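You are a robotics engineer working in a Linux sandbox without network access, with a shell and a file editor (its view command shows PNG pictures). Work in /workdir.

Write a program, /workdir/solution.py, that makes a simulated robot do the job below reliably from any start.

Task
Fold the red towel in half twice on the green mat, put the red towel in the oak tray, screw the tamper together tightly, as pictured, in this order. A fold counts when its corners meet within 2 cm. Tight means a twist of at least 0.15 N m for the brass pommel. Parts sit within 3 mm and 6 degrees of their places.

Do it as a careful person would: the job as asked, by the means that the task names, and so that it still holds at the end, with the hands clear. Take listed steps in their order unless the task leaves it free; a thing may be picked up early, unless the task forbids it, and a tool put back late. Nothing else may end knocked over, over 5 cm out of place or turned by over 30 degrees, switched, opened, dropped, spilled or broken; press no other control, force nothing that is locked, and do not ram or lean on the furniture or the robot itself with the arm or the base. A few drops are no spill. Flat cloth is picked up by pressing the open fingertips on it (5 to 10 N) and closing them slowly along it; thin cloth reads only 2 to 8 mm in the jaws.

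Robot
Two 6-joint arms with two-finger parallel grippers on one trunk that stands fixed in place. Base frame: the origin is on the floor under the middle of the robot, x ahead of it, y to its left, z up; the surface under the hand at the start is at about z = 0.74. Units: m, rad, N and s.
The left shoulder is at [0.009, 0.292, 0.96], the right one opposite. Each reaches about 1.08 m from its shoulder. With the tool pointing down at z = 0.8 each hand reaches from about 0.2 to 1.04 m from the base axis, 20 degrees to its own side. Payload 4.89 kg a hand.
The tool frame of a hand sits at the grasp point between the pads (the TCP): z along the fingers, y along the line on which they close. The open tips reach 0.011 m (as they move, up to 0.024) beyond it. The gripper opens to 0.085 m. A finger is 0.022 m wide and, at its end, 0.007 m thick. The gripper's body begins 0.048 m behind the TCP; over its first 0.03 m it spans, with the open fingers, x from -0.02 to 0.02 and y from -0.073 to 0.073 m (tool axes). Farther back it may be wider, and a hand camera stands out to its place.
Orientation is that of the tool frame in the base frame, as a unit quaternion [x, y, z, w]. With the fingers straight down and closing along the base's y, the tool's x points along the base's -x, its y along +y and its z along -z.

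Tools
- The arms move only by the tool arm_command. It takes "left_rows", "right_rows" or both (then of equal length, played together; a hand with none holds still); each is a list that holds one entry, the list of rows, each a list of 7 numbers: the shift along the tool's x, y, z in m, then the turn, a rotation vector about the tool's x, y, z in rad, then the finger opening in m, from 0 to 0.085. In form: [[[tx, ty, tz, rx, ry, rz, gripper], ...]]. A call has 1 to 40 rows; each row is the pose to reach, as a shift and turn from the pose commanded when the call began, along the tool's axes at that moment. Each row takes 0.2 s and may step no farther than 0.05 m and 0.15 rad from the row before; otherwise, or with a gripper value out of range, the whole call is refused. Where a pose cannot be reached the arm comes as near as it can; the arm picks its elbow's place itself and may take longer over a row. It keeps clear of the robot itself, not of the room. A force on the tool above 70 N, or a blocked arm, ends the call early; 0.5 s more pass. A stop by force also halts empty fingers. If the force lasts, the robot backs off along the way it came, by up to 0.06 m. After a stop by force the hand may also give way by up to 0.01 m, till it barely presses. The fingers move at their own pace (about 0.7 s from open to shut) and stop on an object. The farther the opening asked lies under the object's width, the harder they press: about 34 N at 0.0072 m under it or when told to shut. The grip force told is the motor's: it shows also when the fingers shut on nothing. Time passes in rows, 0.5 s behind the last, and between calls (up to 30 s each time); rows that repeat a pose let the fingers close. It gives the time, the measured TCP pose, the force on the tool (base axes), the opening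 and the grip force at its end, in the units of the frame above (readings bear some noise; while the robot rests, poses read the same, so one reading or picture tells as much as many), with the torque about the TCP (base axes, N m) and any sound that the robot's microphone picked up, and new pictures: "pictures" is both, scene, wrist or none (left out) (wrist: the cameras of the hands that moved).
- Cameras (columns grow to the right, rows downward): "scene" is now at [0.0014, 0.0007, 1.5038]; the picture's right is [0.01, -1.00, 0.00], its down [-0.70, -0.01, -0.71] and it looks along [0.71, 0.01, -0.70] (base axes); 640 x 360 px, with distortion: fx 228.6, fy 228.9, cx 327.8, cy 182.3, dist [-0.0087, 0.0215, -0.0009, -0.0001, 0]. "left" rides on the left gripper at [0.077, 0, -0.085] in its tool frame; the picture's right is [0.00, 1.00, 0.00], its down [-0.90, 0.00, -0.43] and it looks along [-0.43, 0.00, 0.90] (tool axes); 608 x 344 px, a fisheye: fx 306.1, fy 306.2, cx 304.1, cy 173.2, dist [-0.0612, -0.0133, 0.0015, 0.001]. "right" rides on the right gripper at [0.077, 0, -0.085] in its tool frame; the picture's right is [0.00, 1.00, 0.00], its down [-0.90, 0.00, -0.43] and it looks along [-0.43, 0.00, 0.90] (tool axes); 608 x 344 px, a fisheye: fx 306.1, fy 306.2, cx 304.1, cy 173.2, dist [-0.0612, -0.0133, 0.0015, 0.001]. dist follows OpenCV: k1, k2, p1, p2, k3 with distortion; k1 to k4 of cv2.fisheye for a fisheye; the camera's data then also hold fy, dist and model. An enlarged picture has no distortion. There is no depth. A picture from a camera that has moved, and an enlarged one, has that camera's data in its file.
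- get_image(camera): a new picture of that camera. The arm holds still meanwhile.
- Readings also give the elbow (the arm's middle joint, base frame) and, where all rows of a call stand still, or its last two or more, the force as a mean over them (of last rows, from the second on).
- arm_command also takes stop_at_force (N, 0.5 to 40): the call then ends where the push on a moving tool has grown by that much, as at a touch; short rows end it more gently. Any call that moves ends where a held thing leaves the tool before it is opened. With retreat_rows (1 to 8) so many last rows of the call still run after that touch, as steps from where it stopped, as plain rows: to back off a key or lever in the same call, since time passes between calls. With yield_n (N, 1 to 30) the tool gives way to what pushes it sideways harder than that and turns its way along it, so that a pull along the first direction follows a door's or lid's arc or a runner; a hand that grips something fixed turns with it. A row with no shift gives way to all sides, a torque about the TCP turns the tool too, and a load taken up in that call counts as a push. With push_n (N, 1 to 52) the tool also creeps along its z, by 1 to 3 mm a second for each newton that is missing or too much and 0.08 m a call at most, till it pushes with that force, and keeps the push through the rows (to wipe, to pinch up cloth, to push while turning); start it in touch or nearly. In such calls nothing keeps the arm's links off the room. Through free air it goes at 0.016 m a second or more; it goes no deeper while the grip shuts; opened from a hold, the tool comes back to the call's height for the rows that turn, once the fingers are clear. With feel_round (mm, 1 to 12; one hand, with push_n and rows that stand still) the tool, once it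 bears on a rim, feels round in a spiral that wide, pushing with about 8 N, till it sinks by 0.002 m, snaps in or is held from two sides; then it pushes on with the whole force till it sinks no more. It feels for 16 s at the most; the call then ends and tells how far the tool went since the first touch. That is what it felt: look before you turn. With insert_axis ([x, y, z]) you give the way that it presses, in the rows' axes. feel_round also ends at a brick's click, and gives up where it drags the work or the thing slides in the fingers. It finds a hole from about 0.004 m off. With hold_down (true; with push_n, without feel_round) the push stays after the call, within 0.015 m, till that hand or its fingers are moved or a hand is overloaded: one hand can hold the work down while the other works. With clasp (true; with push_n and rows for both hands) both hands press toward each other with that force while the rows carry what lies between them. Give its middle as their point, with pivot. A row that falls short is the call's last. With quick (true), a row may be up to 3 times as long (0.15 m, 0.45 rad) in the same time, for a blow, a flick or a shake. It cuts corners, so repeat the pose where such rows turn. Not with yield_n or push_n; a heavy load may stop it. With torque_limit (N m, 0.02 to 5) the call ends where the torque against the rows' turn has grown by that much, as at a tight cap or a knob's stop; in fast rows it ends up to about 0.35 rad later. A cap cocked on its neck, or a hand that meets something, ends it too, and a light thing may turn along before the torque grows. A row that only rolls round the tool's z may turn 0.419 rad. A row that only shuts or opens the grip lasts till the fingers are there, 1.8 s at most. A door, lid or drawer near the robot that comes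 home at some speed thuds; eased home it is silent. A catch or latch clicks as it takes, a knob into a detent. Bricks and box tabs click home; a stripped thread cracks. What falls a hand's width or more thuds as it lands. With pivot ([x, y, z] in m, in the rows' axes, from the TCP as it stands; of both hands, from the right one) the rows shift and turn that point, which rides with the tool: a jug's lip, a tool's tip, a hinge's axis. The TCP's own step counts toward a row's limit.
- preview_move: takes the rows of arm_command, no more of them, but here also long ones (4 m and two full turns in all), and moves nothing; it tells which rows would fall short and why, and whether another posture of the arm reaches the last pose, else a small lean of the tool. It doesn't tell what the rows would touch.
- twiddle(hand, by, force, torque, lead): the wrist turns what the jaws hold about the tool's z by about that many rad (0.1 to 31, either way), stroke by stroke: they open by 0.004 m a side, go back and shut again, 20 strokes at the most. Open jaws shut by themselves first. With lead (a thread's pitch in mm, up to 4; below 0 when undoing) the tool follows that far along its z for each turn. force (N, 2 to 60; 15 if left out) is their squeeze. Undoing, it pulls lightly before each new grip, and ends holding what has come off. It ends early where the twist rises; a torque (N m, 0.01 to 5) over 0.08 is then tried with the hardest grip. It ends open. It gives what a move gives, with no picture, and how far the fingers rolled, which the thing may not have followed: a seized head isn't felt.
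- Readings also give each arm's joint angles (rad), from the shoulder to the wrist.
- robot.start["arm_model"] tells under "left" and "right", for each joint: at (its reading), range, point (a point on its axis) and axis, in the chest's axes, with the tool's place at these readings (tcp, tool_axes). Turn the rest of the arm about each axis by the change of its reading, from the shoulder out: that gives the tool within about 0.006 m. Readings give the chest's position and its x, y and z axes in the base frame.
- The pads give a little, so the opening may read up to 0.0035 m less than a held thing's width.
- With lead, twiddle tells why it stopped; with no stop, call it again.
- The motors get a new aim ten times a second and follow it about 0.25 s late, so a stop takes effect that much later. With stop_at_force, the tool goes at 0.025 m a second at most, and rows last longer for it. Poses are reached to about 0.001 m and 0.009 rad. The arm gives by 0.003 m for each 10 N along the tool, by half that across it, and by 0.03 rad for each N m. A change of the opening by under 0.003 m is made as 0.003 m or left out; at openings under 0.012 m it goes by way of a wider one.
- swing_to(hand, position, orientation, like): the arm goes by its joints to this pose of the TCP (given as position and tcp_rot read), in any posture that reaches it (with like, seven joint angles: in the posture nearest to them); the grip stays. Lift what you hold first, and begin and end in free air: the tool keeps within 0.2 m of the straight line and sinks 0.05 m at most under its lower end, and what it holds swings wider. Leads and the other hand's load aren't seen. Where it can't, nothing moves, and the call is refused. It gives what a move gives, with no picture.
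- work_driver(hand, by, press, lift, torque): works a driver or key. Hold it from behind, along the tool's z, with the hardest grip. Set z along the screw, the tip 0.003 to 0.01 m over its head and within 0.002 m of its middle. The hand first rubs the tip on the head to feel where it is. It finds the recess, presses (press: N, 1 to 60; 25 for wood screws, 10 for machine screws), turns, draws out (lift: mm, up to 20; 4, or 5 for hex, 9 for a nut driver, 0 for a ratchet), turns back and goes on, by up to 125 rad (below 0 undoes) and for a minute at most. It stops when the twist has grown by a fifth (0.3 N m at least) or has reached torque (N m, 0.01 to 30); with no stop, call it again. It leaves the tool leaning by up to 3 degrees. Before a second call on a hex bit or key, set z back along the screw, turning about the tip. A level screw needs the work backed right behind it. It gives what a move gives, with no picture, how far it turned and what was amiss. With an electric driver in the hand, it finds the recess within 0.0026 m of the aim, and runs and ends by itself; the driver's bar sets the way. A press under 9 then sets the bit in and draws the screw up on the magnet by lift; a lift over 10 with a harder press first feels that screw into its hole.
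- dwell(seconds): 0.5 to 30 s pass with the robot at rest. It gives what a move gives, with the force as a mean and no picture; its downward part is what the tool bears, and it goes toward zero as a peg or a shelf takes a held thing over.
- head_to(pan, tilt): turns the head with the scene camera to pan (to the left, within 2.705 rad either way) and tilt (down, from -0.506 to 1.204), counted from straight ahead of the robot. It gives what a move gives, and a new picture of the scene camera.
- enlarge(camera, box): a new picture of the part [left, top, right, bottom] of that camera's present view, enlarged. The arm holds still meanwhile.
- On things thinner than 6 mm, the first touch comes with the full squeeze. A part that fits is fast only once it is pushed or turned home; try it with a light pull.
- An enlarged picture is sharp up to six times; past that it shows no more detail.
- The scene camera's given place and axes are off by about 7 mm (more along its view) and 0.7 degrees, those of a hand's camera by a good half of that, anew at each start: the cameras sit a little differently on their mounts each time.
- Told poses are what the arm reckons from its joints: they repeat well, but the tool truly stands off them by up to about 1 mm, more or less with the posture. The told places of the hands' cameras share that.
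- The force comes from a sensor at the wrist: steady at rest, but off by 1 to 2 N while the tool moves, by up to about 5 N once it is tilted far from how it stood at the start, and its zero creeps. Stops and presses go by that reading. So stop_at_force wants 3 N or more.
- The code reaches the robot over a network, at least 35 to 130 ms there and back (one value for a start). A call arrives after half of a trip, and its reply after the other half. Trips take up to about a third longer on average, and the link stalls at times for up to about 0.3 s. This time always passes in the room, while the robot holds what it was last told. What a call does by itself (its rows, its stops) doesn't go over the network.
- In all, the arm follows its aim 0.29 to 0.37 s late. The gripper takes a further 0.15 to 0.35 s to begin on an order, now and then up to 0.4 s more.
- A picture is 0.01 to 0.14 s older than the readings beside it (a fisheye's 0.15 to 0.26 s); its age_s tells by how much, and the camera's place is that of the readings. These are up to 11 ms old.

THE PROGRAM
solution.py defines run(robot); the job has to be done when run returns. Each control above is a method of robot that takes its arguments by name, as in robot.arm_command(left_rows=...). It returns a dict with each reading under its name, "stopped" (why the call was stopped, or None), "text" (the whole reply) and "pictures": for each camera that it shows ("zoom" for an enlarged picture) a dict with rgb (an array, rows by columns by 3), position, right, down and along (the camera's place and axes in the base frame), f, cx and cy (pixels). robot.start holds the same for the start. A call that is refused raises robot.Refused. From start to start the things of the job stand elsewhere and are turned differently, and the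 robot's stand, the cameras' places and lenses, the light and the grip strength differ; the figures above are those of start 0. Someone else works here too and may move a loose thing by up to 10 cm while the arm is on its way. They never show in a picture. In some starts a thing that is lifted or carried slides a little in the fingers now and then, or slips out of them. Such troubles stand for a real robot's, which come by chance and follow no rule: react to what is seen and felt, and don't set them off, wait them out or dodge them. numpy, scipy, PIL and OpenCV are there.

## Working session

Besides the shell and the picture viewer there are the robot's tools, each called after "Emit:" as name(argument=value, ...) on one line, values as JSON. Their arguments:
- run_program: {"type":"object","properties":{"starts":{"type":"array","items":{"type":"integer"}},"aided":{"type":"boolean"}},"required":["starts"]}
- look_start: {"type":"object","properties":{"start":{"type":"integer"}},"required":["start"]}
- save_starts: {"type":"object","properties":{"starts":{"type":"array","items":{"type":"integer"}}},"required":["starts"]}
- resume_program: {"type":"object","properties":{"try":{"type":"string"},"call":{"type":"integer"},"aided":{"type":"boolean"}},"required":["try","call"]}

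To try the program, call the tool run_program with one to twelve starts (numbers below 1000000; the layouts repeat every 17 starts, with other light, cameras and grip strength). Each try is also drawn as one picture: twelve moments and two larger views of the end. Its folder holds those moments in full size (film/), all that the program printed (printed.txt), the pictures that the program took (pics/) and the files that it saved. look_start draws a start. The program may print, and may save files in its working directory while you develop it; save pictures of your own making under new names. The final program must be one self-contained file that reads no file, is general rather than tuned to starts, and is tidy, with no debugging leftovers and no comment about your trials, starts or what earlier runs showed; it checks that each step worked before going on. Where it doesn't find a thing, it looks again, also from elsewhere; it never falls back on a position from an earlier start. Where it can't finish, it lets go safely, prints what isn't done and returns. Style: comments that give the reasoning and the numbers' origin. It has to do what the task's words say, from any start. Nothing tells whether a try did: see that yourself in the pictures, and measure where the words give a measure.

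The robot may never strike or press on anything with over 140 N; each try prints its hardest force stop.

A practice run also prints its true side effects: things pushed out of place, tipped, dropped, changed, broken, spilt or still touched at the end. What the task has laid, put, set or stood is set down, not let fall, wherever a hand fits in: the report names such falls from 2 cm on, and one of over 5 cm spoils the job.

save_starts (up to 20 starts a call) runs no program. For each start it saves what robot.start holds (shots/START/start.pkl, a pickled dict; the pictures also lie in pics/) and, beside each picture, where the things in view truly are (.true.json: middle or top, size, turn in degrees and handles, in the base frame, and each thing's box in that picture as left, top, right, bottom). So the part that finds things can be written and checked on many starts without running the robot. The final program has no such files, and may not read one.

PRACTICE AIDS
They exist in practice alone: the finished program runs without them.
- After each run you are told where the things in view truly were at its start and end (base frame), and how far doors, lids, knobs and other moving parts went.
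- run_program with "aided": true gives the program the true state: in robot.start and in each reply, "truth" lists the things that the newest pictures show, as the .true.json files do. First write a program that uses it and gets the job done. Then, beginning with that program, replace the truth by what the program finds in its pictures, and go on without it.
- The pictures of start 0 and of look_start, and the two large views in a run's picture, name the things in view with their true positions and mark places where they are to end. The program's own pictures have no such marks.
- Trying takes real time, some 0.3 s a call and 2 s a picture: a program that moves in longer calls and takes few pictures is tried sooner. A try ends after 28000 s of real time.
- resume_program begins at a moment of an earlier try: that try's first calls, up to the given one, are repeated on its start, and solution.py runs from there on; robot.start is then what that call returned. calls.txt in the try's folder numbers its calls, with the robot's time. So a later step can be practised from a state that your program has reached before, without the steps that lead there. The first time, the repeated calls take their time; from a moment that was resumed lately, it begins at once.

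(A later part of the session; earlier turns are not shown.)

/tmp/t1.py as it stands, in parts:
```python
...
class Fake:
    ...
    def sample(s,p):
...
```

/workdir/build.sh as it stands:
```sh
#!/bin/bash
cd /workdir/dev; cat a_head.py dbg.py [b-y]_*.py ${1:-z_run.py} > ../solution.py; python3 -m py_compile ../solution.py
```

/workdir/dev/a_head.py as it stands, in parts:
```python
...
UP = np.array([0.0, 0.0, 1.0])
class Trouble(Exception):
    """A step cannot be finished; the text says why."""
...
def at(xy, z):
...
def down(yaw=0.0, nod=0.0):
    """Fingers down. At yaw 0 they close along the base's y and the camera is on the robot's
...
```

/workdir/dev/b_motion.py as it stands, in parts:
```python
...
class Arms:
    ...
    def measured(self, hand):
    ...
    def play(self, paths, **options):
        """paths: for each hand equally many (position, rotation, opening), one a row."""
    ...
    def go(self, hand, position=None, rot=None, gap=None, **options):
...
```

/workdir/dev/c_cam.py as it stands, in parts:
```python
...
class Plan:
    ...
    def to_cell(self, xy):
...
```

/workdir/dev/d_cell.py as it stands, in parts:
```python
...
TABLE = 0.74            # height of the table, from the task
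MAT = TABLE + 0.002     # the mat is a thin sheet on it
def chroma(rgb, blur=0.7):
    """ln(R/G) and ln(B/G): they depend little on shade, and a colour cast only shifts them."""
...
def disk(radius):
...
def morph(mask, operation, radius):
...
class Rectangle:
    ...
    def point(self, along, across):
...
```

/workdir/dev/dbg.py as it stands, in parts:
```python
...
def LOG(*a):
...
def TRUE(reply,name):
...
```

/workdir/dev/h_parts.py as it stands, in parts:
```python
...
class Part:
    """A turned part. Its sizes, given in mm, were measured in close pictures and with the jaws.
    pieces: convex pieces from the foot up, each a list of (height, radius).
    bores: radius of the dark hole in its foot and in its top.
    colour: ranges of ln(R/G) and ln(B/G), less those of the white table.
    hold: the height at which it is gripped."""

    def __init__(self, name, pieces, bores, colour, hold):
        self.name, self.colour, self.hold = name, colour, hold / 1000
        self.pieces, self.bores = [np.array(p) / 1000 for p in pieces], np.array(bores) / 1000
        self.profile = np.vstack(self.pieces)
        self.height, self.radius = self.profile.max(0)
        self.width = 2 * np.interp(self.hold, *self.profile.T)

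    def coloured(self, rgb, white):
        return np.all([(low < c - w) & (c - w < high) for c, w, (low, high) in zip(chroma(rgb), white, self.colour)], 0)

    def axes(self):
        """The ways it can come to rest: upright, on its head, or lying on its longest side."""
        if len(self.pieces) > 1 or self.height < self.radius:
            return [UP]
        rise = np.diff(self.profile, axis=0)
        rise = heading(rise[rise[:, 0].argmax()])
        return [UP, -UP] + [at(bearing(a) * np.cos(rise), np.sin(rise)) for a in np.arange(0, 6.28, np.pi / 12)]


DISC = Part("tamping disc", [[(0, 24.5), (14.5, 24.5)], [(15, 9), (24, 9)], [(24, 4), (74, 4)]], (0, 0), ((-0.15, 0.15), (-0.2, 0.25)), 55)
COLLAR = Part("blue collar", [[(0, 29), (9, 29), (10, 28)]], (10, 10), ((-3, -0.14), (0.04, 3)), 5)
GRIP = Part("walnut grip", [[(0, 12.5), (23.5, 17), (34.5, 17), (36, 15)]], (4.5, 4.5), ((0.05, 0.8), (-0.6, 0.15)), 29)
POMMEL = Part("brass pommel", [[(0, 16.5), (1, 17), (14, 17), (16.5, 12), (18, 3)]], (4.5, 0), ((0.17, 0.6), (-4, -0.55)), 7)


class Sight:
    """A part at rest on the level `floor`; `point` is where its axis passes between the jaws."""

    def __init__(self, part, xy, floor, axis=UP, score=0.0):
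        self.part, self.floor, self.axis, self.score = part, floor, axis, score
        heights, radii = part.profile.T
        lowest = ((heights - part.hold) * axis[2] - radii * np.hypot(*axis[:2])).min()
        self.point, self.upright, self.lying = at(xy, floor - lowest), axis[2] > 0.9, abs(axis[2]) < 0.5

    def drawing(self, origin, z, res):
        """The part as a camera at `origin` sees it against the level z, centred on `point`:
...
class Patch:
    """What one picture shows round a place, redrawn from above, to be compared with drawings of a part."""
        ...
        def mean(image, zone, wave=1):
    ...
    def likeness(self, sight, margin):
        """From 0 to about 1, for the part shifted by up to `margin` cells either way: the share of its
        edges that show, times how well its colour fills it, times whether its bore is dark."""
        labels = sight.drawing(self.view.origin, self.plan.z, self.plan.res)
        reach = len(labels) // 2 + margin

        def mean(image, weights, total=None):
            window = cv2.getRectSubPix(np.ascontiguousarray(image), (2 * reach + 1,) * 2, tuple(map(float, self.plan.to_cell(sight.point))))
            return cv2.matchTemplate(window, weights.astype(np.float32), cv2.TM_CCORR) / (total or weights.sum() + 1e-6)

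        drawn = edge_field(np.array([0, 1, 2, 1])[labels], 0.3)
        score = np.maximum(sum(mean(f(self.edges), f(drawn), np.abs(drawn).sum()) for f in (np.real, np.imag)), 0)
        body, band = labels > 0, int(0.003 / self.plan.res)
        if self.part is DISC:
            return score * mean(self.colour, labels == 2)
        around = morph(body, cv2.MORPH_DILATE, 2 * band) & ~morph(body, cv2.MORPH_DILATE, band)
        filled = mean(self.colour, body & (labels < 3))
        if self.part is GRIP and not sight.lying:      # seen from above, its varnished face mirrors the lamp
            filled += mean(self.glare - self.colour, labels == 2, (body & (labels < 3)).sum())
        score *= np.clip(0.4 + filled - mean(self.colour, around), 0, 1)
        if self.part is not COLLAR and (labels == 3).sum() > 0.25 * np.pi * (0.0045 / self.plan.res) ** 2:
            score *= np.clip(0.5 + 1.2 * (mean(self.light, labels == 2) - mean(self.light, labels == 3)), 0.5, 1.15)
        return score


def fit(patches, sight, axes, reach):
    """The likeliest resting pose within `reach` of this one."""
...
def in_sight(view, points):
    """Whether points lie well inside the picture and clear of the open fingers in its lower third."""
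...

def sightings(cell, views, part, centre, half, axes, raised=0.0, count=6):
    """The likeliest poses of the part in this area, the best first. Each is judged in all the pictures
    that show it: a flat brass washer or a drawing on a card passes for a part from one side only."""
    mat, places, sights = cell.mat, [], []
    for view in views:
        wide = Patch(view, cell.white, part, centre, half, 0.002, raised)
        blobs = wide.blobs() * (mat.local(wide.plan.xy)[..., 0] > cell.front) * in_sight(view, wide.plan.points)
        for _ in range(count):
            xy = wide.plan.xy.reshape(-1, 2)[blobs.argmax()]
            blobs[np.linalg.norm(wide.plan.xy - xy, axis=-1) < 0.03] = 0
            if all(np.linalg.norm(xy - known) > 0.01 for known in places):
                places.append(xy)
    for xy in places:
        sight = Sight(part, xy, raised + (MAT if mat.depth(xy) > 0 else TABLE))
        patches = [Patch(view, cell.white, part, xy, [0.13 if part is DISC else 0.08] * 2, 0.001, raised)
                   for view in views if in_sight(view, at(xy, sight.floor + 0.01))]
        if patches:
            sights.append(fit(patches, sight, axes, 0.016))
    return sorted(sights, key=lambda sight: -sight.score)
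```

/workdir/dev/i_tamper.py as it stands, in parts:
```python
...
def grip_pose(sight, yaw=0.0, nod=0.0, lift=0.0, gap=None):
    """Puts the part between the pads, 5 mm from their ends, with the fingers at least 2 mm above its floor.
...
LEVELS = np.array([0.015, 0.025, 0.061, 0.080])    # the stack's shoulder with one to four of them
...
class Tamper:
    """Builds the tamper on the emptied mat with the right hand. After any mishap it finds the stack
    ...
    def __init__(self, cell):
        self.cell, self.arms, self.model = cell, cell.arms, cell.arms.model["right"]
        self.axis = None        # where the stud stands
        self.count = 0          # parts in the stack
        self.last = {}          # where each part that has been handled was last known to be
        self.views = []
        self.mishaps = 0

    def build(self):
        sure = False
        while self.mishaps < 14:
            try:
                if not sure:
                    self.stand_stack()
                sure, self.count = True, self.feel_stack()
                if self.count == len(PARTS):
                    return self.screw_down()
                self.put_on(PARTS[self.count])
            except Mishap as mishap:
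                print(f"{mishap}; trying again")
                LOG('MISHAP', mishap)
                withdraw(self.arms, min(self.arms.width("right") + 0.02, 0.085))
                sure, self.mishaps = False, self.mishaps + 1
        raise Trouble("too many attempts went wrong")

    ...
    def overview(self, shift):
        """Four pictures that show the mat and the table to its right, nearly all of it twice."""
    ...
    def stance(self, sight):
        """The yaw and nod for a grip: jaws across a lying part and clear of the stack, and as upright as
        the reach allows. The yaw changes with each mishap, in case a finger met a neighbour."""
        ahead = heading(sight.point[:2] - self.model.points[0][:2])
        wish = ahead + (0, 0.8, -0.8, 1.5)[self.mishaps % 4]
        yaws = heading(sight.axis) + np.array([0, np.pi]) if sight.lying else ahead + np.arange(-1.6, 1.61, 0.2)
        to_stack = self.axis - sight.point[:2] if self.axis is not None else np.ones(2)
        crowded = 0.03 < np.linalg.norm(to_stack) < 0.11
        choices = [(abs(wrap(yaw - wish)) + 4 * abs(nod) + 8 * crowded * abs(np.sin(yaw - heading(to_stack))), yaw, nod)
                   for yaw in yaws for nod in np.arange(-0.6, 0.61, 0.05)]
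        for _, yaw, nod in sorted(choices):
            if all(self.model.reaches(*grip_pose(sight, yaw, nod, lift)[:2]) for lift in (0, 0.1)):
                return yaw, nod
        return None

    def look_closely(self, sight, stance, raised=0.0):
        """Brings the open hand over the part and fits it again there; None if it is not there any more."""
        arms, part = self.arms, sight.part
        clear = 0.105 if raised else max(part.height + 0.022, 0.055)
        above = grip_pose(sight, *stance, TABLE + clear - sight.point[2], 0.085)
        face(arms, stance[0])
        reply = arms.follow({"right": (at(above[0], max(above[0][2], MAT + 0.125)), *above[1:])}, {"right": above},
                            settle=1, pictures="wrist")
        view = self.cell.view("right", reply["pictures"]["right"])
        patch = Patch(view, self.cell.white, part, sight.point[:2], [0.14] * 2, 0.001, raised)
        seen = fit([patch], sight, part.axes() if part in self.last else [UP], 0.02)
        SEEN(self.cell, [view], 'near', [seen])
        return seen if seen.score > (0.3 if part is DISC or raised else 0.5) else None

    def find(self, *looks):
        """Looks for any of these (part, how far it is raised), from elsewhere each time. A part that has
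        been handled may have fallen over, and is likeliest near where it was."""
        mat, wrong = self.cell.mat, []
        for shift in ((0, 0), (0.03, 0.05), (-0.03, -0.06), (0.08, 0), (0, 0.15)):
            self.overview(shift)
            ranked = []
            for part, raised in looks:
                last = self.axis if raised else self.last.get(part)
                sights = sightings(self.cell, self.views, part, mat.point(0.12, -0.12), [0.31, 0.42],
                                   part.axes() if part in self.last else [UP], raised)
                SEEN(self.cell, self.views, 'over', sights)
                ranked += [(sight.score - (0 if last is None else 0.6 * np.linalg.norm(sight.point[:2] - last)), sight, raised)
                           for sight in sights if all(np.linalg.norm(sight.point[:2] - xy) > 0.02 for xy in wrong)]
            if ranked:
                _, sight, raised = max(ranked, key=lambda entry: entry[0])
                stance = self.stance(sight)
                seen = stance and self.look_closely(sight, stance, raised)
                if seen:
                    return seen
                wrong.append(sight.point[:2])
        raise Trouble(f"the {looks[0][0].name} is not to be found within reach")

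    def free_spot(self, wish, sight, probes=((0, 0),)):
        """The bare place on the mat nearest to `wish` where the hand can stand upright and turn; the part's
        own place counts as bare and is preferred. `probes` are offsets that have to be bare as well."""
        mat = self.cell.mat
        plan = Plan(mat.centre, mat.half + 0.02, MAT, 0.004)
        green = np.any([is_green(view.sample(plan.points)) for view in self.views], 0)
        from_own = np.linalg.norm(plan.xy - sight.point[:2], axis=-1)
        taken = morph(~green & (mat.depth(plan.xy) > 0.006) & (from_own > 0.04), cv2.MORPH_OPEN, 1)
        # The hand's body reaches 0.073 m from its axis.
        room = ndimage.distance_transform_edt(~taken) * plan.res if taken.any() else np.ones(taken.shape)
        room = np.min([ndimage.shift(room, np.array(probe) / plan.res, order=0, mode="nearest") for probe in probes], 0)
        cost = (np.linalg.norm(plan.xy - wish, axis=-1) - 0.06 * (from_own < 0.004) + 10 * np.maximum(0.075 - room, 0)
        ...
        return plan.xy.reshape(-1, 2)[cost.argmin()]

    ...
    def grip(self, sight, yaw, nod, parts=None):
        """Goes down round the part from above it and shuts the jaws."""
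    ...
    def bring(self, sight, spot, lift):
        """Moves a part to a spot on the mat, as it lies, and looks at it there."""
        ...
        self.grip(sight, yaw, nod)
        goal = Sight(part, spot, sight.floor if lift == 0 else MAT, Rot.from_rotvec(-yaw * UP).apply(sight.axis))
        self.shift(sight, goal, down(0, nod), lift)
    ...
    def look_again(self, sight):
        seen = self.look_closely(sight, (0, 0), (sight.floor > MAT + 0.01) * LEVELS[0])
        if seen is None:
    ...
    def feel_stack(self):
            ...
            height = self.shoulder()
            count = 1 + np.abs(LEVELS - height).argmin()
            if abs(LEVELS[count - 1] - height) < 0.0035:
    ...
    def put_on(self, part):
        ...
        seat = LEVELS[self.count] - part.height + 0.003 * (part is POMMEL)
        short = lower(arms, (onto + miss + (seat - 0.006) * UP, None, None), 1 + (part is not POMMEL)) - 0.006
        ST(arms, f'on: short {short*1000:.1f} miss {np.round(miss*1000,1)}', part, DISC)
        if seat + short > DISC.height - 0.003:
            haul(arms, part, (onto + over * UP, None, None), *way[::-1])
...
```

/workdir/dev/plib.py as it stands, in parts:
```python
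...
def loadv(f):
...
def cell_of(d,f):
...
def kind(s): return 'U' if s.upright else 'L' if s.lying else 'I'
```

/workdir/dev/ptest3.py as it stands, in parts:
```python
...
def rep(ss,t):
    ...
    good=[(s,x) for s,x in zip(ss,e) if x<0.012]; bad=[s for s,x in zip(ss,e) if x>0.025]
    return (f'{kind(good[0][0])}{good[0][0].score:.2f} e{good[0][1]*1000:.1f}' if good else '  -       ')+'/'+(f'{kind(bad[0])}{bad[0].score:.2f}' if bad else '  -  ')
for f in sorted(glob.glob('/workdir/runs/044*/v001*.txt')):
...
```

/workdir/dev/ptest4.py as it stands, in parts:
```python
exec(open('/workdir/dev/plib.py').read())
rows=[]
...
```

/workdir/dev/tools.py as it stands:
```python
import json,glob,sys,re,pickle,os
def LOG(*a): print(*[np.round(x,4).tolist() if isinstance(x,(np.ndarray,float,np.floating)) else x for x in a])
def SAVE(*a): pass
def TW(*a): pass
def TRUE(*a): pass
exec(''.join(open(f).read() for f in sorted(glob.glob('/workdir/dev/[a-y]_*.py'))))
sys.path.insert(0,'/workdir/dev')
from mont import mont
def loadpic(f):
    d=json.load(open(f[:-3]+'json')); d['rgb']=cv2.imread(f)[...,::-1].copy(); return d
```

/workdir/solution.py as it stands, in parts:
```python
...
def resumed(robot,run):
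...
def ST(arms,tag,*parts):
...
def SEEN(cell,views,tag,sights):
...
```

View /workdir/m.png

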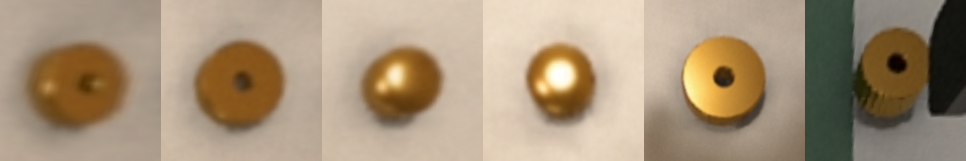

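```bash
cd /workdir/dev; python3 - <<'EOF'
s=open('h_parts.py').read()
s=s.replace('''        if self.part is not COLLAR and (labels == 3)''','''        if self.part is POMMEL:                        # brass beyond its outline belongs to something bigger
            score *= 1 - mean(self.colour, morph(body, cv2.MORPH_DILATE, band + 1) & ~morph(body, cv2.MORPH_DILATE, 1))
        if self.part is not COLLAR and (labels == 3)''')
open('h_parts.py','w').write(s)
s=open('i_tamper.py').read()
s=s.replace("count = 1 + np.abs(LEVELS - height).argmin()","count = 1 + int(np.abs(LEVELS - height).argmin())")
open('i_tamper.py','w').write(s)
EOF
cat > ptest5.py <<'EOF'
exec(open('/workdir/dev/plib.py').read())
def rep(ss,t):
    e=[np.linalg.norm(s.point[:2]-t['centre'][:2]) for s in ss]
    good=[(s,x) for s,x in zip(ss,e) if x<0.012]; bad=[s for s,x in zip(ss,e) if x>0.025]
    return (f'{kind(good[0][0])}{good[0][0].score:.2f} e{good[0][1]*1000:.1f}' if good else '  -       ')+'/'+(f'{kind(bad[0])}{bad[0].score:.2f}' if bad else '  -  ')
n='brass pommel'; p=POMMEL
for f in sorted(glob.glob('/workdir/runs/04[46]*/v001*.txt'))+sorted(glob.glob('/workdir/runs/04[46]*/v*mmel*.txt')):
    d=loadv(f); cell=cell_of(d,f); t=d['truth'][n]
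    print(f[14:-4][:18],*[rep(sightings(cell,d['views'],p,cell.mat.point(0.1,-0.15),np.array([0.3,0.42]),ax),t) for ax in ([UP],p.axes())],sep='  ')
EOF
python3 ptest5.py
```

```text
044_start102/v001_  U0.85 e2.9/U0.89  U0.85 e2.9/L0.92
044_start104/v001_  U0.85 e2.5/U0.91  U0.85 e2.5/L0.92
044_start106/v001_  U0.83 e1.9/U0.88  U0.83 e1.9/L0.89
044_start107/v001_  U0.89 e3.7/U0.90  U0.89 e3.7/L0.93
044_start108/v001_  U0.81 e4.5/U0.87  U0.81 e4.5/L0.90
044_start109/v001_  U0.84 e2.3/U0.90  U0.84 e2.3/L0.94
044_start111/v001_  U0.92 e0.9/U0.88  U0.92 e0.9/L0.91
044_start112/v001_  U0.67 e3.3/U0.91  U0.67 e3.3/L0.92
044_start113/v001_  U0.80 e0.9/U0.90  U0.80 e0.9/L0.92
044_start114/v001_  U0.90 e1.9/U0.83  U0.90 e1.9/L0.88
044_start117/v001_  U0.80 e1.7/U0.92  U0.80 e1.7/L0.92
044_start118/v001_  U0.84 e0.7/U0.84  U0.84 e0.7/L0.86
046_start102/v001_  U0.86 e2.4/U0.89  U0.86 e2.4/U0.89
046_start114/v001_  U0.91 e2.0/U0.81  U0.91 e2.0/U0.81
044_start102/v011_  U0.91 e2.3/U0.85  U0.91 e2.3/U0.85
044_start102/v012_  U0.89 e2.3/U0.24  U0.89 e2.3/L0.26
044_start111/v011_  U0.92 e1.7/U0.21  U0.92 e1.7/L0.36
044_start111/v012_  U0.87 e2.6/U0.31  U0.87 e2.6/U0.31
044_start113/v011_  U0.86 e1.7/U0.86  U0.86 e1.7/I0.90
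044_start113/v012_  U0.85 e0.8/U0.23  U0.85 e0.8/L0.24
044_start114/v011_  U0.91 e1.8/U0.82  U0.91 e1.8/L0.86
044_start114/v012_    -       /U0.26    -       /U0.26
046_start102/v010_  U0.86 e2.4/U0.88  U0.86 e2.4/U0.88
046_start102/v011_    -       /U0.72    -       /I0.73
```

```bash
cd /workdir/dev; cat > ptest4.py <<'EOF'
exec(open('/workdir/dev/plib.py').read())
rows=[]
for f in sorted(glob.glob('/workdir/runs/046_start102/v*mmel*.txt')):
    d=loadv(f); cell=cell_of(d,f)
    for xy in ([0.705,-0.531],[0.731,-0.312]):
        for v in d['views']:
            if in_sight(v,at(xy,0.75)):
                P=Patch(v,cell.white,POMMEL,xy,[0.04,0.04],0.001,0); s=fit([Patch(v,cell.white,POMMEL,xy,[0.08,0.08],0.001,0)],Sight(POMMEL,xy,TABLE),[UP],0.016)
                rgb=v.sample(P.plan.points); L=s.drawing(v.origin,P.plan.z,0.001); c=np.round(P.plan.to_cell(s.point)).astype(int); m=np.zeros(rgb.shape[:2],np.uint8); r=len(L)//2
                m[c[1]-r:c[1]+r+1,c[0]-r:c[0]+r+1]=L
                print(s.score,[np.round(np.percentile(ch[m>0]-w,[10,50,90]),2) for ch,w in zip(chroma(rgb),cell.white)], 'blackhat',cv2.morphologyEx(P.light,cv2.MORPH_BLACKHAT,disk(6))[morph(m>0,cv2.MORPH_ERODE,6)].max())
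                rows.append(np.vstack([rgb,np.dstack([P.colour*255,m*255,m*0]).astype(np.uint8)]))
cv2.imwrite('../m.png',cv2.resize(np.hstack(rows)[...,::-1],None,fx=2,fy=2,interpolation=0))
EOF
python3 ptest4.py
```

```text
0.8722041 [array([0.21, 0.35, 0.39]), array([-1.03, -0.85, -0.36])] blackhat 0.7079754
0.90214527 [array([0.3 , 0.37, 0.39]), array([-1.01, -0.95, -0.64])] blackhat 0.5479274
0.8900634 [array([0.1 , 0.27, 0.38]), array([-1.05, -0.64, -0.14])] blackhat 0.6539688
0.82742965 [array([0.01, 0.23, 0.37]), array([-1.06, -0.53, -0.06])] blackhat 0.77965355
0.7284327 [array([0.11, 0.26, 0.31]), array([-0.85, -0.79, -0.51])] blackhat 1.3600717
```

View /workdir/m.png

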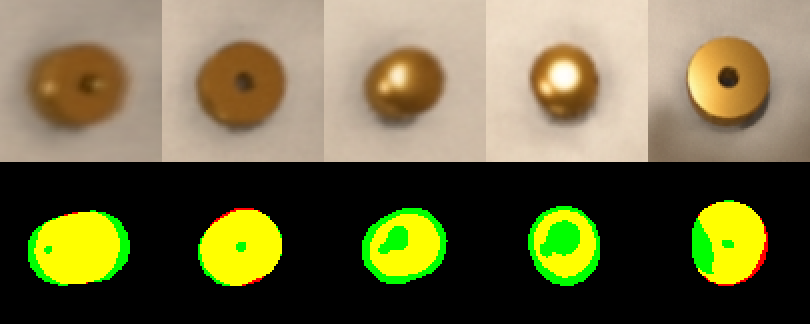

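```bash
cd /workdir/dev; python3 - <<'EOF'
s=open('h_parts.py').read()
s=s.replace("((0.17, 0.6), (-4, -0.55)), 7)","((0.08, 0.6), (-4, -0.3)), 7)")
s=s.replace("morph(body, cv2.MORPH_DILATE, band + 1) & ~morph(body, cv2.MORPH_DILATE, 1))","morph(body, cv2.MORPH_DILATE, band) & ~body)")
open('h_parts.py','w').write(s)
EOF
python3 ptest5.py
```

```text
044_start102/v001_  U0.94 e2.9/U0.65  U0.94 e2.9/L0.75
044_start104/v001_  U0.92 e2.5/U0.69  U0.92 e2.5/L0.76
044_start106/v001_  U0.92 e1.9/U0.61  U0.92 e1.9/L0.65
044_start107/v001_  U0.91 e3.7/U0.73  U0.91 e3.7/L0.84
044_start108/v001_  U0.55 e4.1/U0.57  U0.55 e4.1/L0.63
044_start109/v001_  U0.68 e3.2/U0.68  U0.68 e3.2/L0.78
044_start111/v001_  U0.93 e0.9/U0.58  U0.93 e0.9/L0.69
044_start112/v001_  U0.83 e3.3/U0.74  U0.83 e3.3/L0.82
044_start113/v001_  U0.90 e0.9/U0.67  U0.90 e0.9/L0.75
044_start114/v001_  U0.89 e1.9/U0.47  U0.89 e1.9/L0.54
044_start117/v001_  U0.91 e1.7/U0.66  U0.91 e1.7/L0.72
044_start118/v001_  U0.85 e0.8/U0.56  U0.85 e0.8/L0.59
046_start102/v001_  U0.93 e2.4/U0.66  U0.93 e2.4/U0.66
046_start114/v001_  U0.91 e2.0/U0.50  U0.91 e2.0/U0.50
044_start102/v011_  U0.94 e2.3/U0.64  U0.94 e2.3/L0.75
044_start102/v012_  U0.88 e1.6/U0.32  U0.88 e1.6/U0.32
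044_start111/v011_  U0.92 e1.7/U0.09  U0.92 e1.7/L0.10
044_start111/v012_  U0.87 e1.8/U0.22  U0.87 e1.8/L0.28
044_start113/v011_  U0.92 e0.9/U0.62  U0.92 e0.9/L0.72
044_start113/v012_  U0.87 e0.8/U0.24  U0.87 e0.8/L0.26
044_start114/v011_  U0.91 e1.8/U0.50  U0.91 e1.8/L0.73
044_start114/v012_    -       /U0.14    -       /L0.18
046_start102/v010_  U0.93 e2.4/U0.65  U0.93 e2.4/U0.65
046_start102/v011_    -       /U0.46    -       /I0.51
```

```bash
cd /workdir/dev; python3 - <<'EOF'
s=open('h_parts.py').read()
i=s.index('DISC = Part('); j=s.index('class Sight')
s=s[:i]+'''DISC = Part("tamping disc", [[(0, 24.5), (14.5, 24.5)], [(15, 9), (24, 9)], [(24, 4), (74, 4)]], (0, 0), 55,
            lambda red, blue: (abs(red) < 0.15) & (abs(blue - 0.02) < 0.22))
COLLAR = Part("blue collar", [[(0, 29), (9, 29), (10, 28)]], (10, 10), 5,
              lambda red, blue: (red < -0.14) & (blue > 0.04))
GRIP = Part("walnut grip", [[(0, 12.5), (23.5, 17), (34.5, 17), (36, 15)]], (4.5, 4.5), 29,
            lambda red, blue: (red > 0.05) & (red < 0.8) & (blue > -0.6) & (blue < 0.15))
POMMEL = Part("brass pommel", [[(0, 16.5), (1, 17), (14, 17), (16.5, 12), (18, 3)]], (4.5, 0), 7,
              lambda red, blue: (blue < -0.3) & (red > -0.22 * blue) & (red < 0.6))     # redder than yellow paint


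'''+s[j:]
s=s.replace('''    colour: ranges of ln(R/G) and ln(B/G), less those of the white table.
    hold: the height at which it is gripped."""

    def __init__(self, name, pieces, bores, colour, hold):''','''    hold: the height at which it is gripped.
    colour: a test on ln(R/G) and ln(B/G), less those of the white table."""

    def __init__(self, name, pieces, bores, hold, colour):''')
s=s.replace("        return np.all([(low < c - w) & (c - w < high) for c, w, (low, high) in zip(chroma(rgb), white, self.colour)], 0)","        return self.colour(*(tint - own for tint, own in zip(chroma(rgb), white)))")
open('h_parts.py','w').write(s)
s=open('i_tamper.py').read()
s=s.replace('''                last = self.axis if raised else self.last.get(part)
''','''                last = self.axis if raised else self.last.get(part)
                last, pull = (mat.centre, 0.3) if last is None else (last, 0.6)
''').replace("(0 if last is None else 0.6 * np.linalg.norm(sight.point[:2] - last))","pull * np.linalg.norm(sight.point[:2] - last)")
open('i_tamper.py','w').write(s)
EOF
python3 ptest5.py | head -14; cat x_common.txt exp10.txt > zz.txt; cd ..; ./build.sh zz.txt
```

```text
044_start102/v001_  U0.94 e2.9/U0.65  U0.94 e2.9/L0.75
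044_start104/v001_  U0.91 e2.5/U0.69  U0.91 e2.5/L0.76
044_start106/v001_  U0.92 e1.9/U0.61  U0.92 e1.9/L0.65
044_start107/v001_  U0.91 e3.7/U0.73  U0.91 e3.7/L0.84
044_start108/v001_  U0.78 e3.2/U0.57  U0.78 e3.2/L0.63
044_start109/v001_  U0.72 e3.2/U0.68  U0.72 e3.2/L0.78
044_start111/v001_  U0.93 e0.9/U0.58  U0.93 e0.9/L0.69
044_start112/v001_  U0.77 e3.3/U0.74  U0.77 e3.3/L0.82
044_start113/v001_  U0.89 e0.9/U0.67  U0.89 e0.9/L0.75
044_start114/v001_  U0.89 e1.9/U0.47  U0.89 e1.9/L0.54
044_start117/v001_  U0.91 e1.7/U0.66  U0.91 e1.7/L0.72
044_start118/v001_  U0.85 e0.8/U0.56  U0.85 e0.8/L0.59
046_start102/v001_  U0.93 e2.4/U0.66  U0.93 e2.4/U0.66
046_start114/v001_  U0.91 e2.0/U0.50  U0.91 e2.0/U0.50
```

Emit:
run_program(starts=[114,109,106,111], aided=true)

```text
start 114: the program ran to its end; ended at 429 s after 198 calls; force stops 0; side effects: none; picture: runs/047_start114/film.png
truly, at the start (base frame, m): red towel middle [0.784, -0.039, 0.759], its own corners [[0.705, -0.056, 0.747], [0.779, -0.14, 0.748], [0.804, -0.127, 0.743], [0.795, 0.085, 0.743]], 22% lying open; green mat top [0.745, -0.045, 0.742], turned -90.0 degrees; towel tray top [0.725, 0.304, 0.746], turned -92.0 degrees; tamping disc middle [0.622, -0.355, 0.777], turned -159.0 degrees; blue levelling collar middle [1.004, -0.252, 0.745], turned -12.0 degrees; walnut tamper grip middle [0.878, -0.34, 0.758], turned -83.0 degrees; brass pommel middle [0.747, -0.323, 0.749], turned 40.0 degrees; oak tray middle [0.725, 0.304, 0.754], turned -92.0 degrees; new seal middle [0.675, -0.453, 0.745], turned -90.0 degrees; brass crown disc middle [0.655, -0.531, 0.745], turned -90.0 degrees; cracked seal middle [0.76, -0.453, 0.745], turned -90.0 degrees; knurled nut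 middle [0.655, -0.603, 0.748], turned -90.0 degrees; leaflet middle [1.055, 0.032, 0.873], turned -75.0 degrees
truly, at the end (base frame, m): red towel middle [0.75, 0.298, 0.77], its own corners [[0.765, 0.245, 0.753], [0.83, 0.322, 0.755], [0.799, 0.34, 0.757], [0.722, 0.307, 0.747]], 17% lying open; green mat top [0.745, -0.045, 0.742], turned -90.0 degrees; towel tray top [0.725, 0.304, 0.746], turned -92.0 degrees; tamping disc middle [0.764, -0.007, 0.779], turned -173.0 degrees; blue levelling collar middle [0.765, -0.007, 0.762], turned -30.0 degrees; walnut tamper grip middle [0.765, -0.007, 0.785], turned -97.0 degrees; brass pommel middle [0.764, -0.007, 0.812], turned 31.0 degrees; leaflet middle [1.055, 0.032, 0.873], turned -75.0 degrees; oak tray middle [0.725, 0.304, 0.754], turned -92.0 degrees

start 109: the program ran to its end; ended at 500 s after 235 calls; force stops 0; side effects: none; picture: runs/047_start109/film.png
truly, at the start (base frame, m): red towel middle [0.746, 0.007, 0.762], its own corners [[0.693, -0.021, 0.743], [0.791, -0.085, 0.749], [0.799, -0.05, 0.743], [0.687, 0.12, 0.744]], 22% lying open; green mat top [0.745, 0.005, 0.742], turned -90.0 degrees; towel tray top [0.707, 0.329, 0.746], turned -93.0 degrees; tamping disc middle [0.657, -0.235, 0.777], turned -125.0 degrees; blue levelling collar middle [0.998, -0.165, 0.745], turned 75.0 degrees; walnut tamper grip middle [0.841, -0.295, 0.758], turned 47.0 degrees; brass pommel middle [0.597, -0.343, 0.749], turned -39.0 degrees; new seal middle [0.675, -0.403, 0.745], turned -90.0 degrees; brass crown disc middle [0.655, -0.481, 0.745], turned -90.0 degrees; cracked seal middle [0.76, -0.403, 0.745], turned -90.0 degrees; knurled nut middle [0.655, -0.553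, 0.748], turned -90.0 degrees; oak tray middle [0.707, 0.329, 0.754], turned -93.0 degrees; yellow tray middle [0.72, -0.66, 0.751], turned -90.0 degrees
truly, at the end (base frame, m): red towel middle [0.745, 0.343, 0.768], its own corners [[0.801, 0.314, 0.747], [0.803, 0.402, 0.751], [0.784, 0.401, 0.749], [0.682, 0.309, 0.749]], 17% lying open; green mat top [0.745, 0.005, 0.742], turned -90.0 degrees; towel tray top [0.707, 0.329, 0.746], turned -93.0 degrees; tamping disc middle [0.766, 0.043, 0.779], turned 178.0 degrees; blue levelling collar middle [0.766, 0.043, 0.762], turned -41.0 degrees; walnut tamper grip middle [0.766, 0.043, 0.785], turned -47.0 degrees; brass pommel middle [0.766, 0.043, 0.812], turned -144.0 degrees; oak tray middle [0.707, 0.329, 0.754], turned -93.0 degrees; leaflet middle [1.059, 0.101, 0.873], turned -89.0 degrees
the blue collar slipped out of the fingers; trying again

start 106: the program ran to its end; ended at 435 s after 213 calls; force stops 0; side effects: none; picture: runs/047_start106/film.png
truly, at the start (base frame, m): red towel middle [0.814, 0.034, 0.758], its own corners [[0.756, 0.031, 0.743], [0.75, -0.1, 0.745], [0.862, -0.028, 0.743], [0.876, 0.157, 0.743]], 29% lying open; green mat top [0.795, -0.045, 0.742], turned -90.0 degrees; towel tray top [0.862, 0.291, 0.746], turned -89.0 degrees; tamping disc middle [0.944, -0.343, 0.777], turned -36.0 degrees; blue levelling collar middle [0.841, -0.289, 0.745], turned -2.0 degrees; walnut tamper grip middle [0.728, -0.295, 0.758], turned -98.0 degrees; brass pommel middle [0.728, -0.355, 0.749], turned 122.0 degrees; new seal middle [0.725, -0.453, 0.745], turned -90.0 degrees; brass crown disc middle [0.705, -0.531, 0.745], turned -90.0 degrees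; knurled nut middle [0.705, -0.603, 0.748], turned -90.0 degrees; cracked seal middle [0.81, -0.453, 0.745], turned -90.0 degrees
truly, at the end (base frame, m): red towel middle [0.808, 0.292, 0.773], its own corners [[0.836, 0.261, 0.747], [0.894, 0.284, 0.752], [0.853, 0.339, 0.75], [0.74, 0.279, 0.743]], 19% lying open; green mat top [0.795, -0.045, 0.742], turned -90.0 degrees; towel tray top [0.862, 0.291, 0.746], turned -89.0 degrees; tamping disc middle [0.817, -0.009, 0.779], turned -163.0 degrees; blue levelling collar middle [0.817, -0.009, 0.762], turned -124.0 degrees; walnut tamper grip middle [0.817, -0.009, 0.785], turned 139.0 degrees; brass pommel middle [0.817, -0.009, 0.812], turned -6.0 degrees; oak tray middle [0.862, 0.291, 0.754], turned -89.0 degrees; leaflet middle [1.164, -0.165, 0.873], turned -89.0 degrees
the tamping disc slipped out of the fingers; trying again

start 111: the program ran to its end; ended at 419 s after 199 calls; force stops 0; side effects: none; picture: runs/047_start111/film.png
truly, at the start (base frame, m): red towel middle [0.766, 0.001, 0.758], its own corners [[0.706, 0.003, 0.743], [0.702, -0.126, 0.745], [0.819, -0.067, 0.743], [0.793, 0.129, 0.743]], 28% lying open; green mat top [0.745, 0.005, 0.742], turned -90.0 degrees; towel tray top [0.799, 0.342, 0.746], turned -86.0 degrees; tamping disc middle [0.94, -0.198, 0.777], turned -71.0 degrees; blue levelling collar middle [0.773, -0.303, 0.745], turned 172.0 degrees; walnut tamper grip middle [0.651, -0.27, 0.758], turned 45.0 degrees; brass pommel middle [1.046, -0.179, 0.749], turned 30.0 degrees; new seal middle [0.675, -0.403, 0.745], turned -90.0 degrees; brass crown disc middle [0.655, -0.481, 0.745], turned -90.0 degrees; cracked seal middle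 [0.76, -0.403, 0.745], turned -90.0 degrees; knurled nut middle [0.655, -0.553, 0.748], turned -90.0 degrees; yellow tray middle [0.72, -0.66, 0.751], turned -90.0 degrees; oak tray middle [0.799, 0.342, 0.754], turned -86.0 degrees; leaflet middle [1.009, -0.57, 0.873], turned -90.0 degrees
truly, at the end (base frame, m): red towel middle [0.752, 0.343, 0.776], its own corners [[0.793, 0.338, 0.755], [0.844, 0.286, 0.748], [0.798, 0.377, 0.747], [0.704, 0.343, 0.747]], 18% lying open; green mat top [0.745, 0.005, 0.742], turned -90.0 degrees; towel tray top [0.799, 0.342, 0.746], turned -86.0 degrees; tamping disc middle [0.769, 0.041, 0.779], turned -130.0 degrees; blue levelling collar middle [0.769, 0.041, 0.762], turned 118.0 degrees; walnut tamper grip middle [0.769, 0.042, 0.785], turned -11.0 degrees; brass pommel middle [0.769, 0.041, 0.812], turned -41.0 degrees; leaflet middle [1.046, 0.118, 0.873], turned -93.0 degrees; oak tray middle [0.799, 0.342, 0.754], turned -86.0 degrees
```

```bash
cd /workdir; for s in 114 109 106 111; do echo == $s; grep -h "over\|near\|MISH\|DONE\|TROUB\|on: \|twist\|shoulder 7\|shoulder 8" runs/047_start$s/log.txt | sed -e 's/tilt 0//' -e 's/\[[0-9]*s.[0-9]*\] //' | awk '/on:/{print $1,$2,$3;next} /shoulder/{print $1,$2;next} /twist/{print substr($0,1,90);next} {print}' | tr -s ' ' | tr '\n' ';'; echo; done
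```

```text
== 114
 over g disc U0.63 e2 U0.61 e2 U0.38 e163 ; near g disc U0.66 e1 ; near g disc U0.70 e0 ; over collar U0.91 e2 U0.91 e2 U0.75 e4 ; near collar U0.87 e1 ; near collar U0.92 e1 ;on: short -0.2; over t grip U0.91 e2 U0.88 e2 U0.83 e3 ; near t grip U0.89 e1 ; near t grip U0.84 e0 ;on: short -0.1; over pommel U0.92 e2 U0.49 e230 U0.14 e348 ; near pommel U0.90 e1 ; near pommel U0.88 e1 ;on: short -0.5;shoulder 81.4;stopped: the twist at the wrist rose to the torque asked for;shoulder 77.7;DONE;
== 109
 over g disc U0.57 e1 U0.40 e192 U0.40 e191 ; near g disc U0.59 e1 ; near g disc U0.76 e1 ; over collar U0.86 e2 U0.84 e2 U0.15 e412 ; near collar U0.91 e0 ;MISHAP the blue collar slipped out of the fingers; over g disc U0.63 e2 U0.41 e444 U0.41 e444 ; over collar U0.56 e5 U0.49 e7 U0.30 e11 ; near g disc U0.73 e1 ; over collar U0.92 e2 U0.91 e3 U0.58 e7 ; near collar U0.93 e0 ; near collar U0.91 e0 ;on: short -0.1; over t grip U0.96 e2 U0.96 e1 U0.35 e4 ; near t grip U0.87 e1 ; near t grip U0.91 e1 ;on: short -0.2; over pommel U0.75 e3 U0.69 e149 U0.15 e453 ; near pommel U0.68 e2 ; near pommel U0.89 e1 ;on: short 0.0;shoulder 82.0;stopped: the twist at the wrist rose to the torque asked for;shoulder 78.2;DONE;
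== 106
 over g disc U0.55 e2 U0.32 e174 U0.31 e174 ; near g disc U0.40 e1 ;MISHAP the tamping disc slipped out of the fingers; over g disc U0.53 e1 U0.32 e218 U0.32 e218 ; near g disc U0.55 e1 ; near g disc U0.68 e1 ; over collar U0.82 e2 U0.50 e7 U0.35 e9 ; near collar U0.84 e2 ; near collar U0.89 e0 ;on: short 0.1; over t grip U0.83 e1 U0.83 e2 U0.26 e142 ; near t grip U0.85 e1 ; near t grip U0.89 e0 ;on: short -0.2; over pommel U0.89 e3 U0.60 e177 U0.14 e392 ; near pommel U0.90 e2 ; near pommel U0.88 e1 ;on: short -0.3;shoulder 81.8;stopped: the twist at the wrist rose to the torque asked for;shoulder 78.4;DONE;
== 111
 over g disc U0.58 e1 U0.31 e271 U0.31 e271 ; near g disc U0.49 e2 ; near g disc U0.64 e2 ; over collar U0.87 e1 U0.25 e506 U0.17 e187 ; near collar U0.88 e0 ; near collar U0.89 e1 ;on: short 7.7; over t grip U0.89 e1 U0.23 e394 U0.20 e116 ; near t grip U0.86 e0 ; near t grip U0.89 e2 ;on: short 35.7; over pommel U0.92 e1 U0.91 e1 U0.58 e491 ; near pommel U0.91 e0 ; near pommel U0.87 e1 ;on: short -0.4;shoulder 82.3;stopped: the twist at the wrist rose to the torque asked for;shoulder 78.4;DONE;
```

```bash
cd /workdir; grep -h "centred\|on: \|shoulder" runs/047_start111/log.txt | cut -c1-200; grep -n "stop_at_force" runs/047_start111/calls.txt | sed -n '1,2p' | cut -c1-300; awk '$0 ~ /21[0-9]\.[0-9]/' runs/047_start111/calls.txt | cut -c1-260 | head
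```

```text
[82s/92] centred [770, 44, 816] w 8.0 Fz 0.6 Tz 0.01 g disc [0, -1, -37] -85 tilt 0 
[94s/100] shoulder 16.0 [770, 44, 781] w 22.0 Fz 0.3 Tz 0.01 g disc [-1, -1, -2] -85 tilt 0 
[146s/146] centred [688, -56, 763] w 58.0 Fz 0.4 Tz 0.01 collar [-1, 0, -16] 163 tilt 0 
[156s/156] on: short 7.7 miss [ 0.6 -0.3  0. ] [770, 44, 785] w 58.0 Fz -0.9 Tz 0.0 collar [-1, -1, -15] 163 tilt 0 g disc [-1, -1, -6] -85 tilt 0 
[168s/167] shoulder 26.1 [770, 44, 792] w 22.0 Fz 0.4 Tz 0.02 g disc [0, -1, -12] -85 tilt 0 collar [0, -1, -29] 163 tilt 0 
[216s/224] centred [688, -55, 789] w 32.4 Fz 0.5 Tz 0.0 t grip [0, 0, -29] 36 tilt 2 
[224s/234] on: short 35.7 miss [-0.3 -0.7  0. ] [770, 43, 849] w 32.4 Fz -0.6 Tz 0.0 t grip [-1, 0, -28] 36 tilt 2 g disc [-1, 0, -70] -85 tilt 0 
[232s/244] shoulder 62.0 [770, 44, 827] w 21.6 Fz 0.8 Tz 0.01 g disc [0, -1, -48] -85 tilt 0 collar [0, 0, -65] 163 tilt 0 t grip [0, 0, -42] 35 tilt 0 
[288s/304] centred [687, -56, 767] w 34.0 Fz 0.4 Tz 0.03 pommel [-1, 0, -16] 17 tilt 0 
[294s/312] on: short -0.4 miss [0.1 0.4 0. ] [769, 44, 831] w 34.0 Fz 0.7 Tz 0.03 pommel [0, -1, -15] 17 tilt 0 g disc [0, -1, -52] -85 tilt 0 
[302s/321] shoulder 82.3 [770, 45, 848] w 22.4 Fz 1.1 Tz 0.01 g disc [-1, -2, -69] -85 tilt 0 collar [-1, -2, -86] 163 tilt 0 t grip [-1, -1, -63] 35 tilt 0 pommel [-1, -2, -32] 17 tilt 0 
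[417s/467] shoulder 78.4 [770, 44, 844] w 22.0 Fz 0.7 Tz 0.02 g disc [-1, -3, -65] -130 tilt 0 collar [-1, -3, -82] 118 tilt 0 t grip [-1, -2, -59] -11 tilt 0 pommel [-1, -3, -32] -41 tilt 0 
102 213.2 s arm_command
103 215.6 s arm_command
104 216.5 s arm_command
105 219.4 s arm_command
```

```bash
cd /workdir/dev; python3 - <<'EOF'
s=open('h_parts.py').read()
s=s.replace("(0, 0), 55,","(0, 0), 33,")
open('h_parts.py','w').write(s)
s=open('i_tamper.py').read()
s=s.replace('''        self.views = []
''','''        self.views = []         # the latest overview
        self.found = None       # the latest thing found
        self.doubted = []       # finds that led to a mishap
''')
s=s.replace('''                sure, self.mishaps = False, self.mishaps + 1
''','''                self.doubted.append(self.found)
                sure = False
''').replace("        self.mishaps = 0\n","").replace("self.mishaps < 14","len(self.doubted) < 14").replace("self.mishaps % 4","len(self.doubted) % 4")
i=s.index('    def find(self'); j=s.index('    def free_spot')
s=s[:i]+'''    def odds(self, sight):
        """A part is likeliest near where it last was, or else near the mat. A find that has led to a
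        mishap, such as a washer of the wrong width, counts for less each time."""
        xy, last = sight.point[:2], self.axis if sight.raised else self.last.get(sight.part)
        last, pull = (self.cell.mat.centre, 0.3) if last is None else (last, 0.6)
        doubts = sum(other.part is sight.part and np.linalg.norm(other.point - sight.point) < 0.012 for other in self.doubted)
        return sight.score - pull * np.linalg.norm(xy - last) - 0.2 * doubts

    def axes(self, part):
        """A part that has been handled may have fallen over."""
        return part.axes() if part in self.last else [UP]

    def find(self, *looks):
        """Looks for any of these (part, how far it is raised), from elsewhere each time."""
        absent = []
        for shift in ((0, 0), (0.03, 0.05), (-0.03, -0.06), (0.08, 0), (0, 0.15)):
            self.overview(shift)
            sights = [sight for part, raised in looks
                      for sight in sightings(self.cell, self.views, part, self.axes(part), raised)
                      if all(np.linalg.norm(sight.point - point) > 0.012 for point in absent)]
            SEEN(self.cell, self.views, 'over', sorted(sights, key=lambda s: -self.odds(s)))
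            if sights:
                sight = max(sights, key=self.odds)
                stance = self.stance(sight)
                self.found = stance and self.look_closely(sight, stance)
                if self.found:
                    return self.found
                absent.append(sight.point)
        raise Trouble(f"the {looks[0][0].name} is not to be found within reach")

'''+s[j:]
s=s.replace("def look_closely(self, sight, stance, raised=0.0):","def look_closely(self, sight, stance):")
s=s.replace("clear = 0.105 if raised else","clear = 0.105 if sight.raised else")
s=s.replace("0.001, raised)\n        seen = fit([patch], sight, part.axes() if part in self.last else [UP], 0.02)","0.001, sight.raised)\n        seen = fit([patch], sight, self.axes(part), 0.02)")
s=s.replace("part is DISC or raised else","part is DISC or sight.raised else")
s=s.replace("self.look_closely(sight, (0, 0), (sight.floor > MAT + 0.01) * LEVELS[0])","self.look_closely(sight, (0, 0))")
s=s.replace("goal = Sight(part, spot, sight.floor if lift == 0 else MAT, ","goal = Sight(part, spot, MAT + sight.raised, ")
s=s.replace('''        if seat + short > DISC.height - 0.003:''','''        if short > 0.004:
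            arms.play({"right": [(arms.pos["right"], arms.rot["right"], 0)] * 4}, push_n=10, feel_round=3)
            short = arms.measured("right")[0][2] - onto[2] - seat
            ST(arms, f'felt: short {short*1000:.1f}', part, DISC)
        if seat + short > DISC.height - 0.003:''')
s=s.replace("seat - 0.006) * UP, None, None), 1 + (part is not POMMEL)) - 0.006","seat - 0.006) * UP, None, None), 1) - 0.006")
open('i_tamper.py','w').write(s)
s=open('h_parts.py').read()
s=s.replace("def sightings(cell, views, part, centre, half, axes, raised=0.0, count=6):","def sightings(cell, views, part, axes, raised=0.0):")
s=s.replace("The likeliest poses of the part in this area, the best first.","Likely poses of the part on the mat and the table to its right.")
s=s.replace("part, centre, half, 0.002, raised)","part, mat.point(0.12, -0.12), [0.31, 0.42], 0.002, raised)").replace("for _ in range(count):\n            xy = wide","for _ in range(6):\n            xy = wide")
s=s.replace("    return sorted(sights, key=lambda sight: -sight.score)","    return sights")
s=s.replace("        heights, radii = part.profile.T\n","        self.raised = floor - MAT if floor > MAT else 0.0\n        heights, radii = part.profile.T\n")
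open('h_parts.py','w').write(s)
EOF
cat >> x_common.txt <<'EOF'
def from_log(robot,run):
    import re
    L=open(f'/workdir/runs/{run}/log.txt').read(); f=lambda key:[float(x) for x in re.findall(r'-?\d+\.?\d*(?:e-?\d+)?',re.search('^'+key+r' (.*?)( true.*)?$',L,re.M).group(1))]
    m,k=f('mat'),f('mount')
    return resumed(robot,(m[:2],m[4],k[:6],k[6:]))
EOF
cat t_lib.txt > exp11.txt; cat >> exp11.txt <<'EOF'
def run(robot):
    cell=from_log(robot,'047_start114'); arms=cell.arms; TRUE(robot.start,'x'); T=Tamper(cell); T.count=2; T.axis=arms.pos['right'][:2]
    for part,turns,spot,spin in ((GRIP,1,cell.mat.point(-0.08,-0.14),2.0),(POMMEL,2,cell.mat.point(-0.08,-0.04),0)):
        s=T.bring(T.find((part,0.0)),cell.mat.point(-0.08,-0.1),0.045); yaw=-1.1
        for k in range(turns):
            arms.go('right',*grip_pose(s,yaw,0.6,0.06),settle=1); T.grip(s,yaw,0.6); rot=down(yaw,0.6-np.pi/2)
            s=Sight(part,s.point[:2],MAT,(rot*arms.rot['right'].inv()).apply(s.axis)); T.shift(T.found if 0 else Sight(part,s.point[:2],MAT,(arms.rot['right']*rot.inv()).apply(s.axis)),s,rot,0.025)
            s=T.look_closely(s,(0,0))
        if part is GRIP:
            st=T.stance(s); T.grip(s,*st); g=Sight(part,cell.mat.point(0.08,-0.25),TABLE,Rot.from_rotvec(spin*UP).apply(s.axis)); T.shift(s,g,down(st[0]+spin,st[1]),0.03)
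    LOG('---- set up', robot.start['clock'])
    try:
        T.build(); LOG('DONE')
    except Trouble as t: LOG('TROUBLE',t)
EOF
cat x_common.txt exp11.txt > zz.txt; cd ..; ./build.sh zz.txt; grep "shoulder 2" runs/047_start114/log.txt | cut -c1-60; awk '$2>150 && $2<175' runs/047_start114/calls.txt | tr '\n' ';'
```

```text
[174s/172] shoulder 25.2 [766, -6, 791] w 22.3 Fz 1.1 Tz 0.0
67 150.9 s arm_command;68 151.8 s arm_command;69 154.8 s arm_command;70 159.4 s arm_command;71 160.8 s arm_command;72 161.8 s arm_command;73 163.6 s arm_command;74 164.8 s arm_command;75 166.9 s arm_command;76 171.5 s arm_command;77 172.7 s arm_command;78 173.7 s arm_command;
```

Emit:
resume_program(try="runs/047_start114", call=78, aided=true)

```text
start 114: the program crashed; ended at 324 s after 70 calls; force stops 0; side effects: none; picture: runs/048_start114/film.png
truly, at the start (base frame, m): red towel middle [0.784, -0.039, 0.759], its own corners [[0.705, -0.056, 0.747], [0.779, -0.14, 0.748], [0.804, -0.127, 0.743], [0.795, 0.085, 0.743]], 22% lying open; green mat top [0.745, -0.045, 0.742], turned -90.0 degrees; towel tray top [0.725, 0.304, 0.746], turned -92.0 degrees; tamping disc middle [0.622, -0.355, 0.777], turned -159.0 degrees; blue levelling collar middle [1.004, -0.252, 0.745], turned -12.0 degrees; walnut tamper grip middle [0.878, -0.34, 0.758], turned -83.0 degrees; brass pommel middle [0.747, -0.323, 0.749], turned 40.0 degrees; oak tray middle [0.725, 0.304, 0.754], turned -92.0 degrees; new seal middle [0.675, -0.453, 0.745], turned -90.0 degrees; brass crown disc middle [0.655, -0.531, 0.745], turned -90.0 degrees; cracked seal middle [0.76, -0.453, 0.745], turned -90.0 degrees; knurled nut middle [0.655, -0.603, 0.748], turned -90.0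 degrees; leaflet middle [1.055, 0.032, 0.873], turned -75.0 degrees
truly, at the end (base frame, m): red towel middle [0.75, 0.298, 0.77], its own corners [[0.765, 0.245, 0.753], [0.83, 0.322, 0.755], [0.799, 0.34, 0.757], [0.722, 0.307, 0.747]], 17% lying open; green mat top [0.745, -0.045, 0.742], turned -90.0 degrees; towel tray top [0.725, 0.304, 0.746], turned -92.0 degrees; tamping disc middle [0.766, -0.006, 0.779], turned -165.0 degrees; blue levelling collar middle [0.766, -0.006, 0.762], turned -22.0 degrees; walnut tamper grip middle [0.817, -0.301, 0.755], turned -7.0 degrees; brass pommel middle [0.679, -0.157, 0.751], turned 36.0 degrees; oak tray middle [0.725, 0.304, 0.754], turned -92.0 degrees; new seal middle [0.675, -0.453, 0.745], turned -90.0 degrees; cracked seal middle [0.76, -0.453, 0.745], turned -90.0 degrees; brass crown disc middle [0.655, -0.531, 0.745], turned -90.0 degrees; leaflet middle [1.055, 0.032, 0.873], turned -75.0 degrees
Traceback (most recent call last):
  File "solution.py", line 1675, in run
    s=Sight(part,s.point[:2],MAT,(rot*arms.rot['right'].inv()).apply(s.axis)); T.shift(T.found if 0 else Sight(part,s.point[:2],MAT,(arms.rot['right']*rot.inv()).apply(s.axis)),s,rot,0.025)
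                                                                               ~~~~~~~^^^^^^^^^^^^^^^^^^^^^^^^^^^^^^^^^^^^^^^^^^^^^^^^^^^^^^^^^^^^^^^^^^^^^^^^^^^^^^^^^^^^^^^^^^^^^^^^^^^^^^^
  File "solution.py", line 1434, in shift
    haul(arms, part, *way)
    ~~~~^^^^^^^^^^^^^^^^^^
  File "solution.py", line 1264, in haul
    raise Mishap(f"the {part.name} slipped out of the fingers")
<run_path>.Mishap: the brass pommel slipped out of the fingers
```

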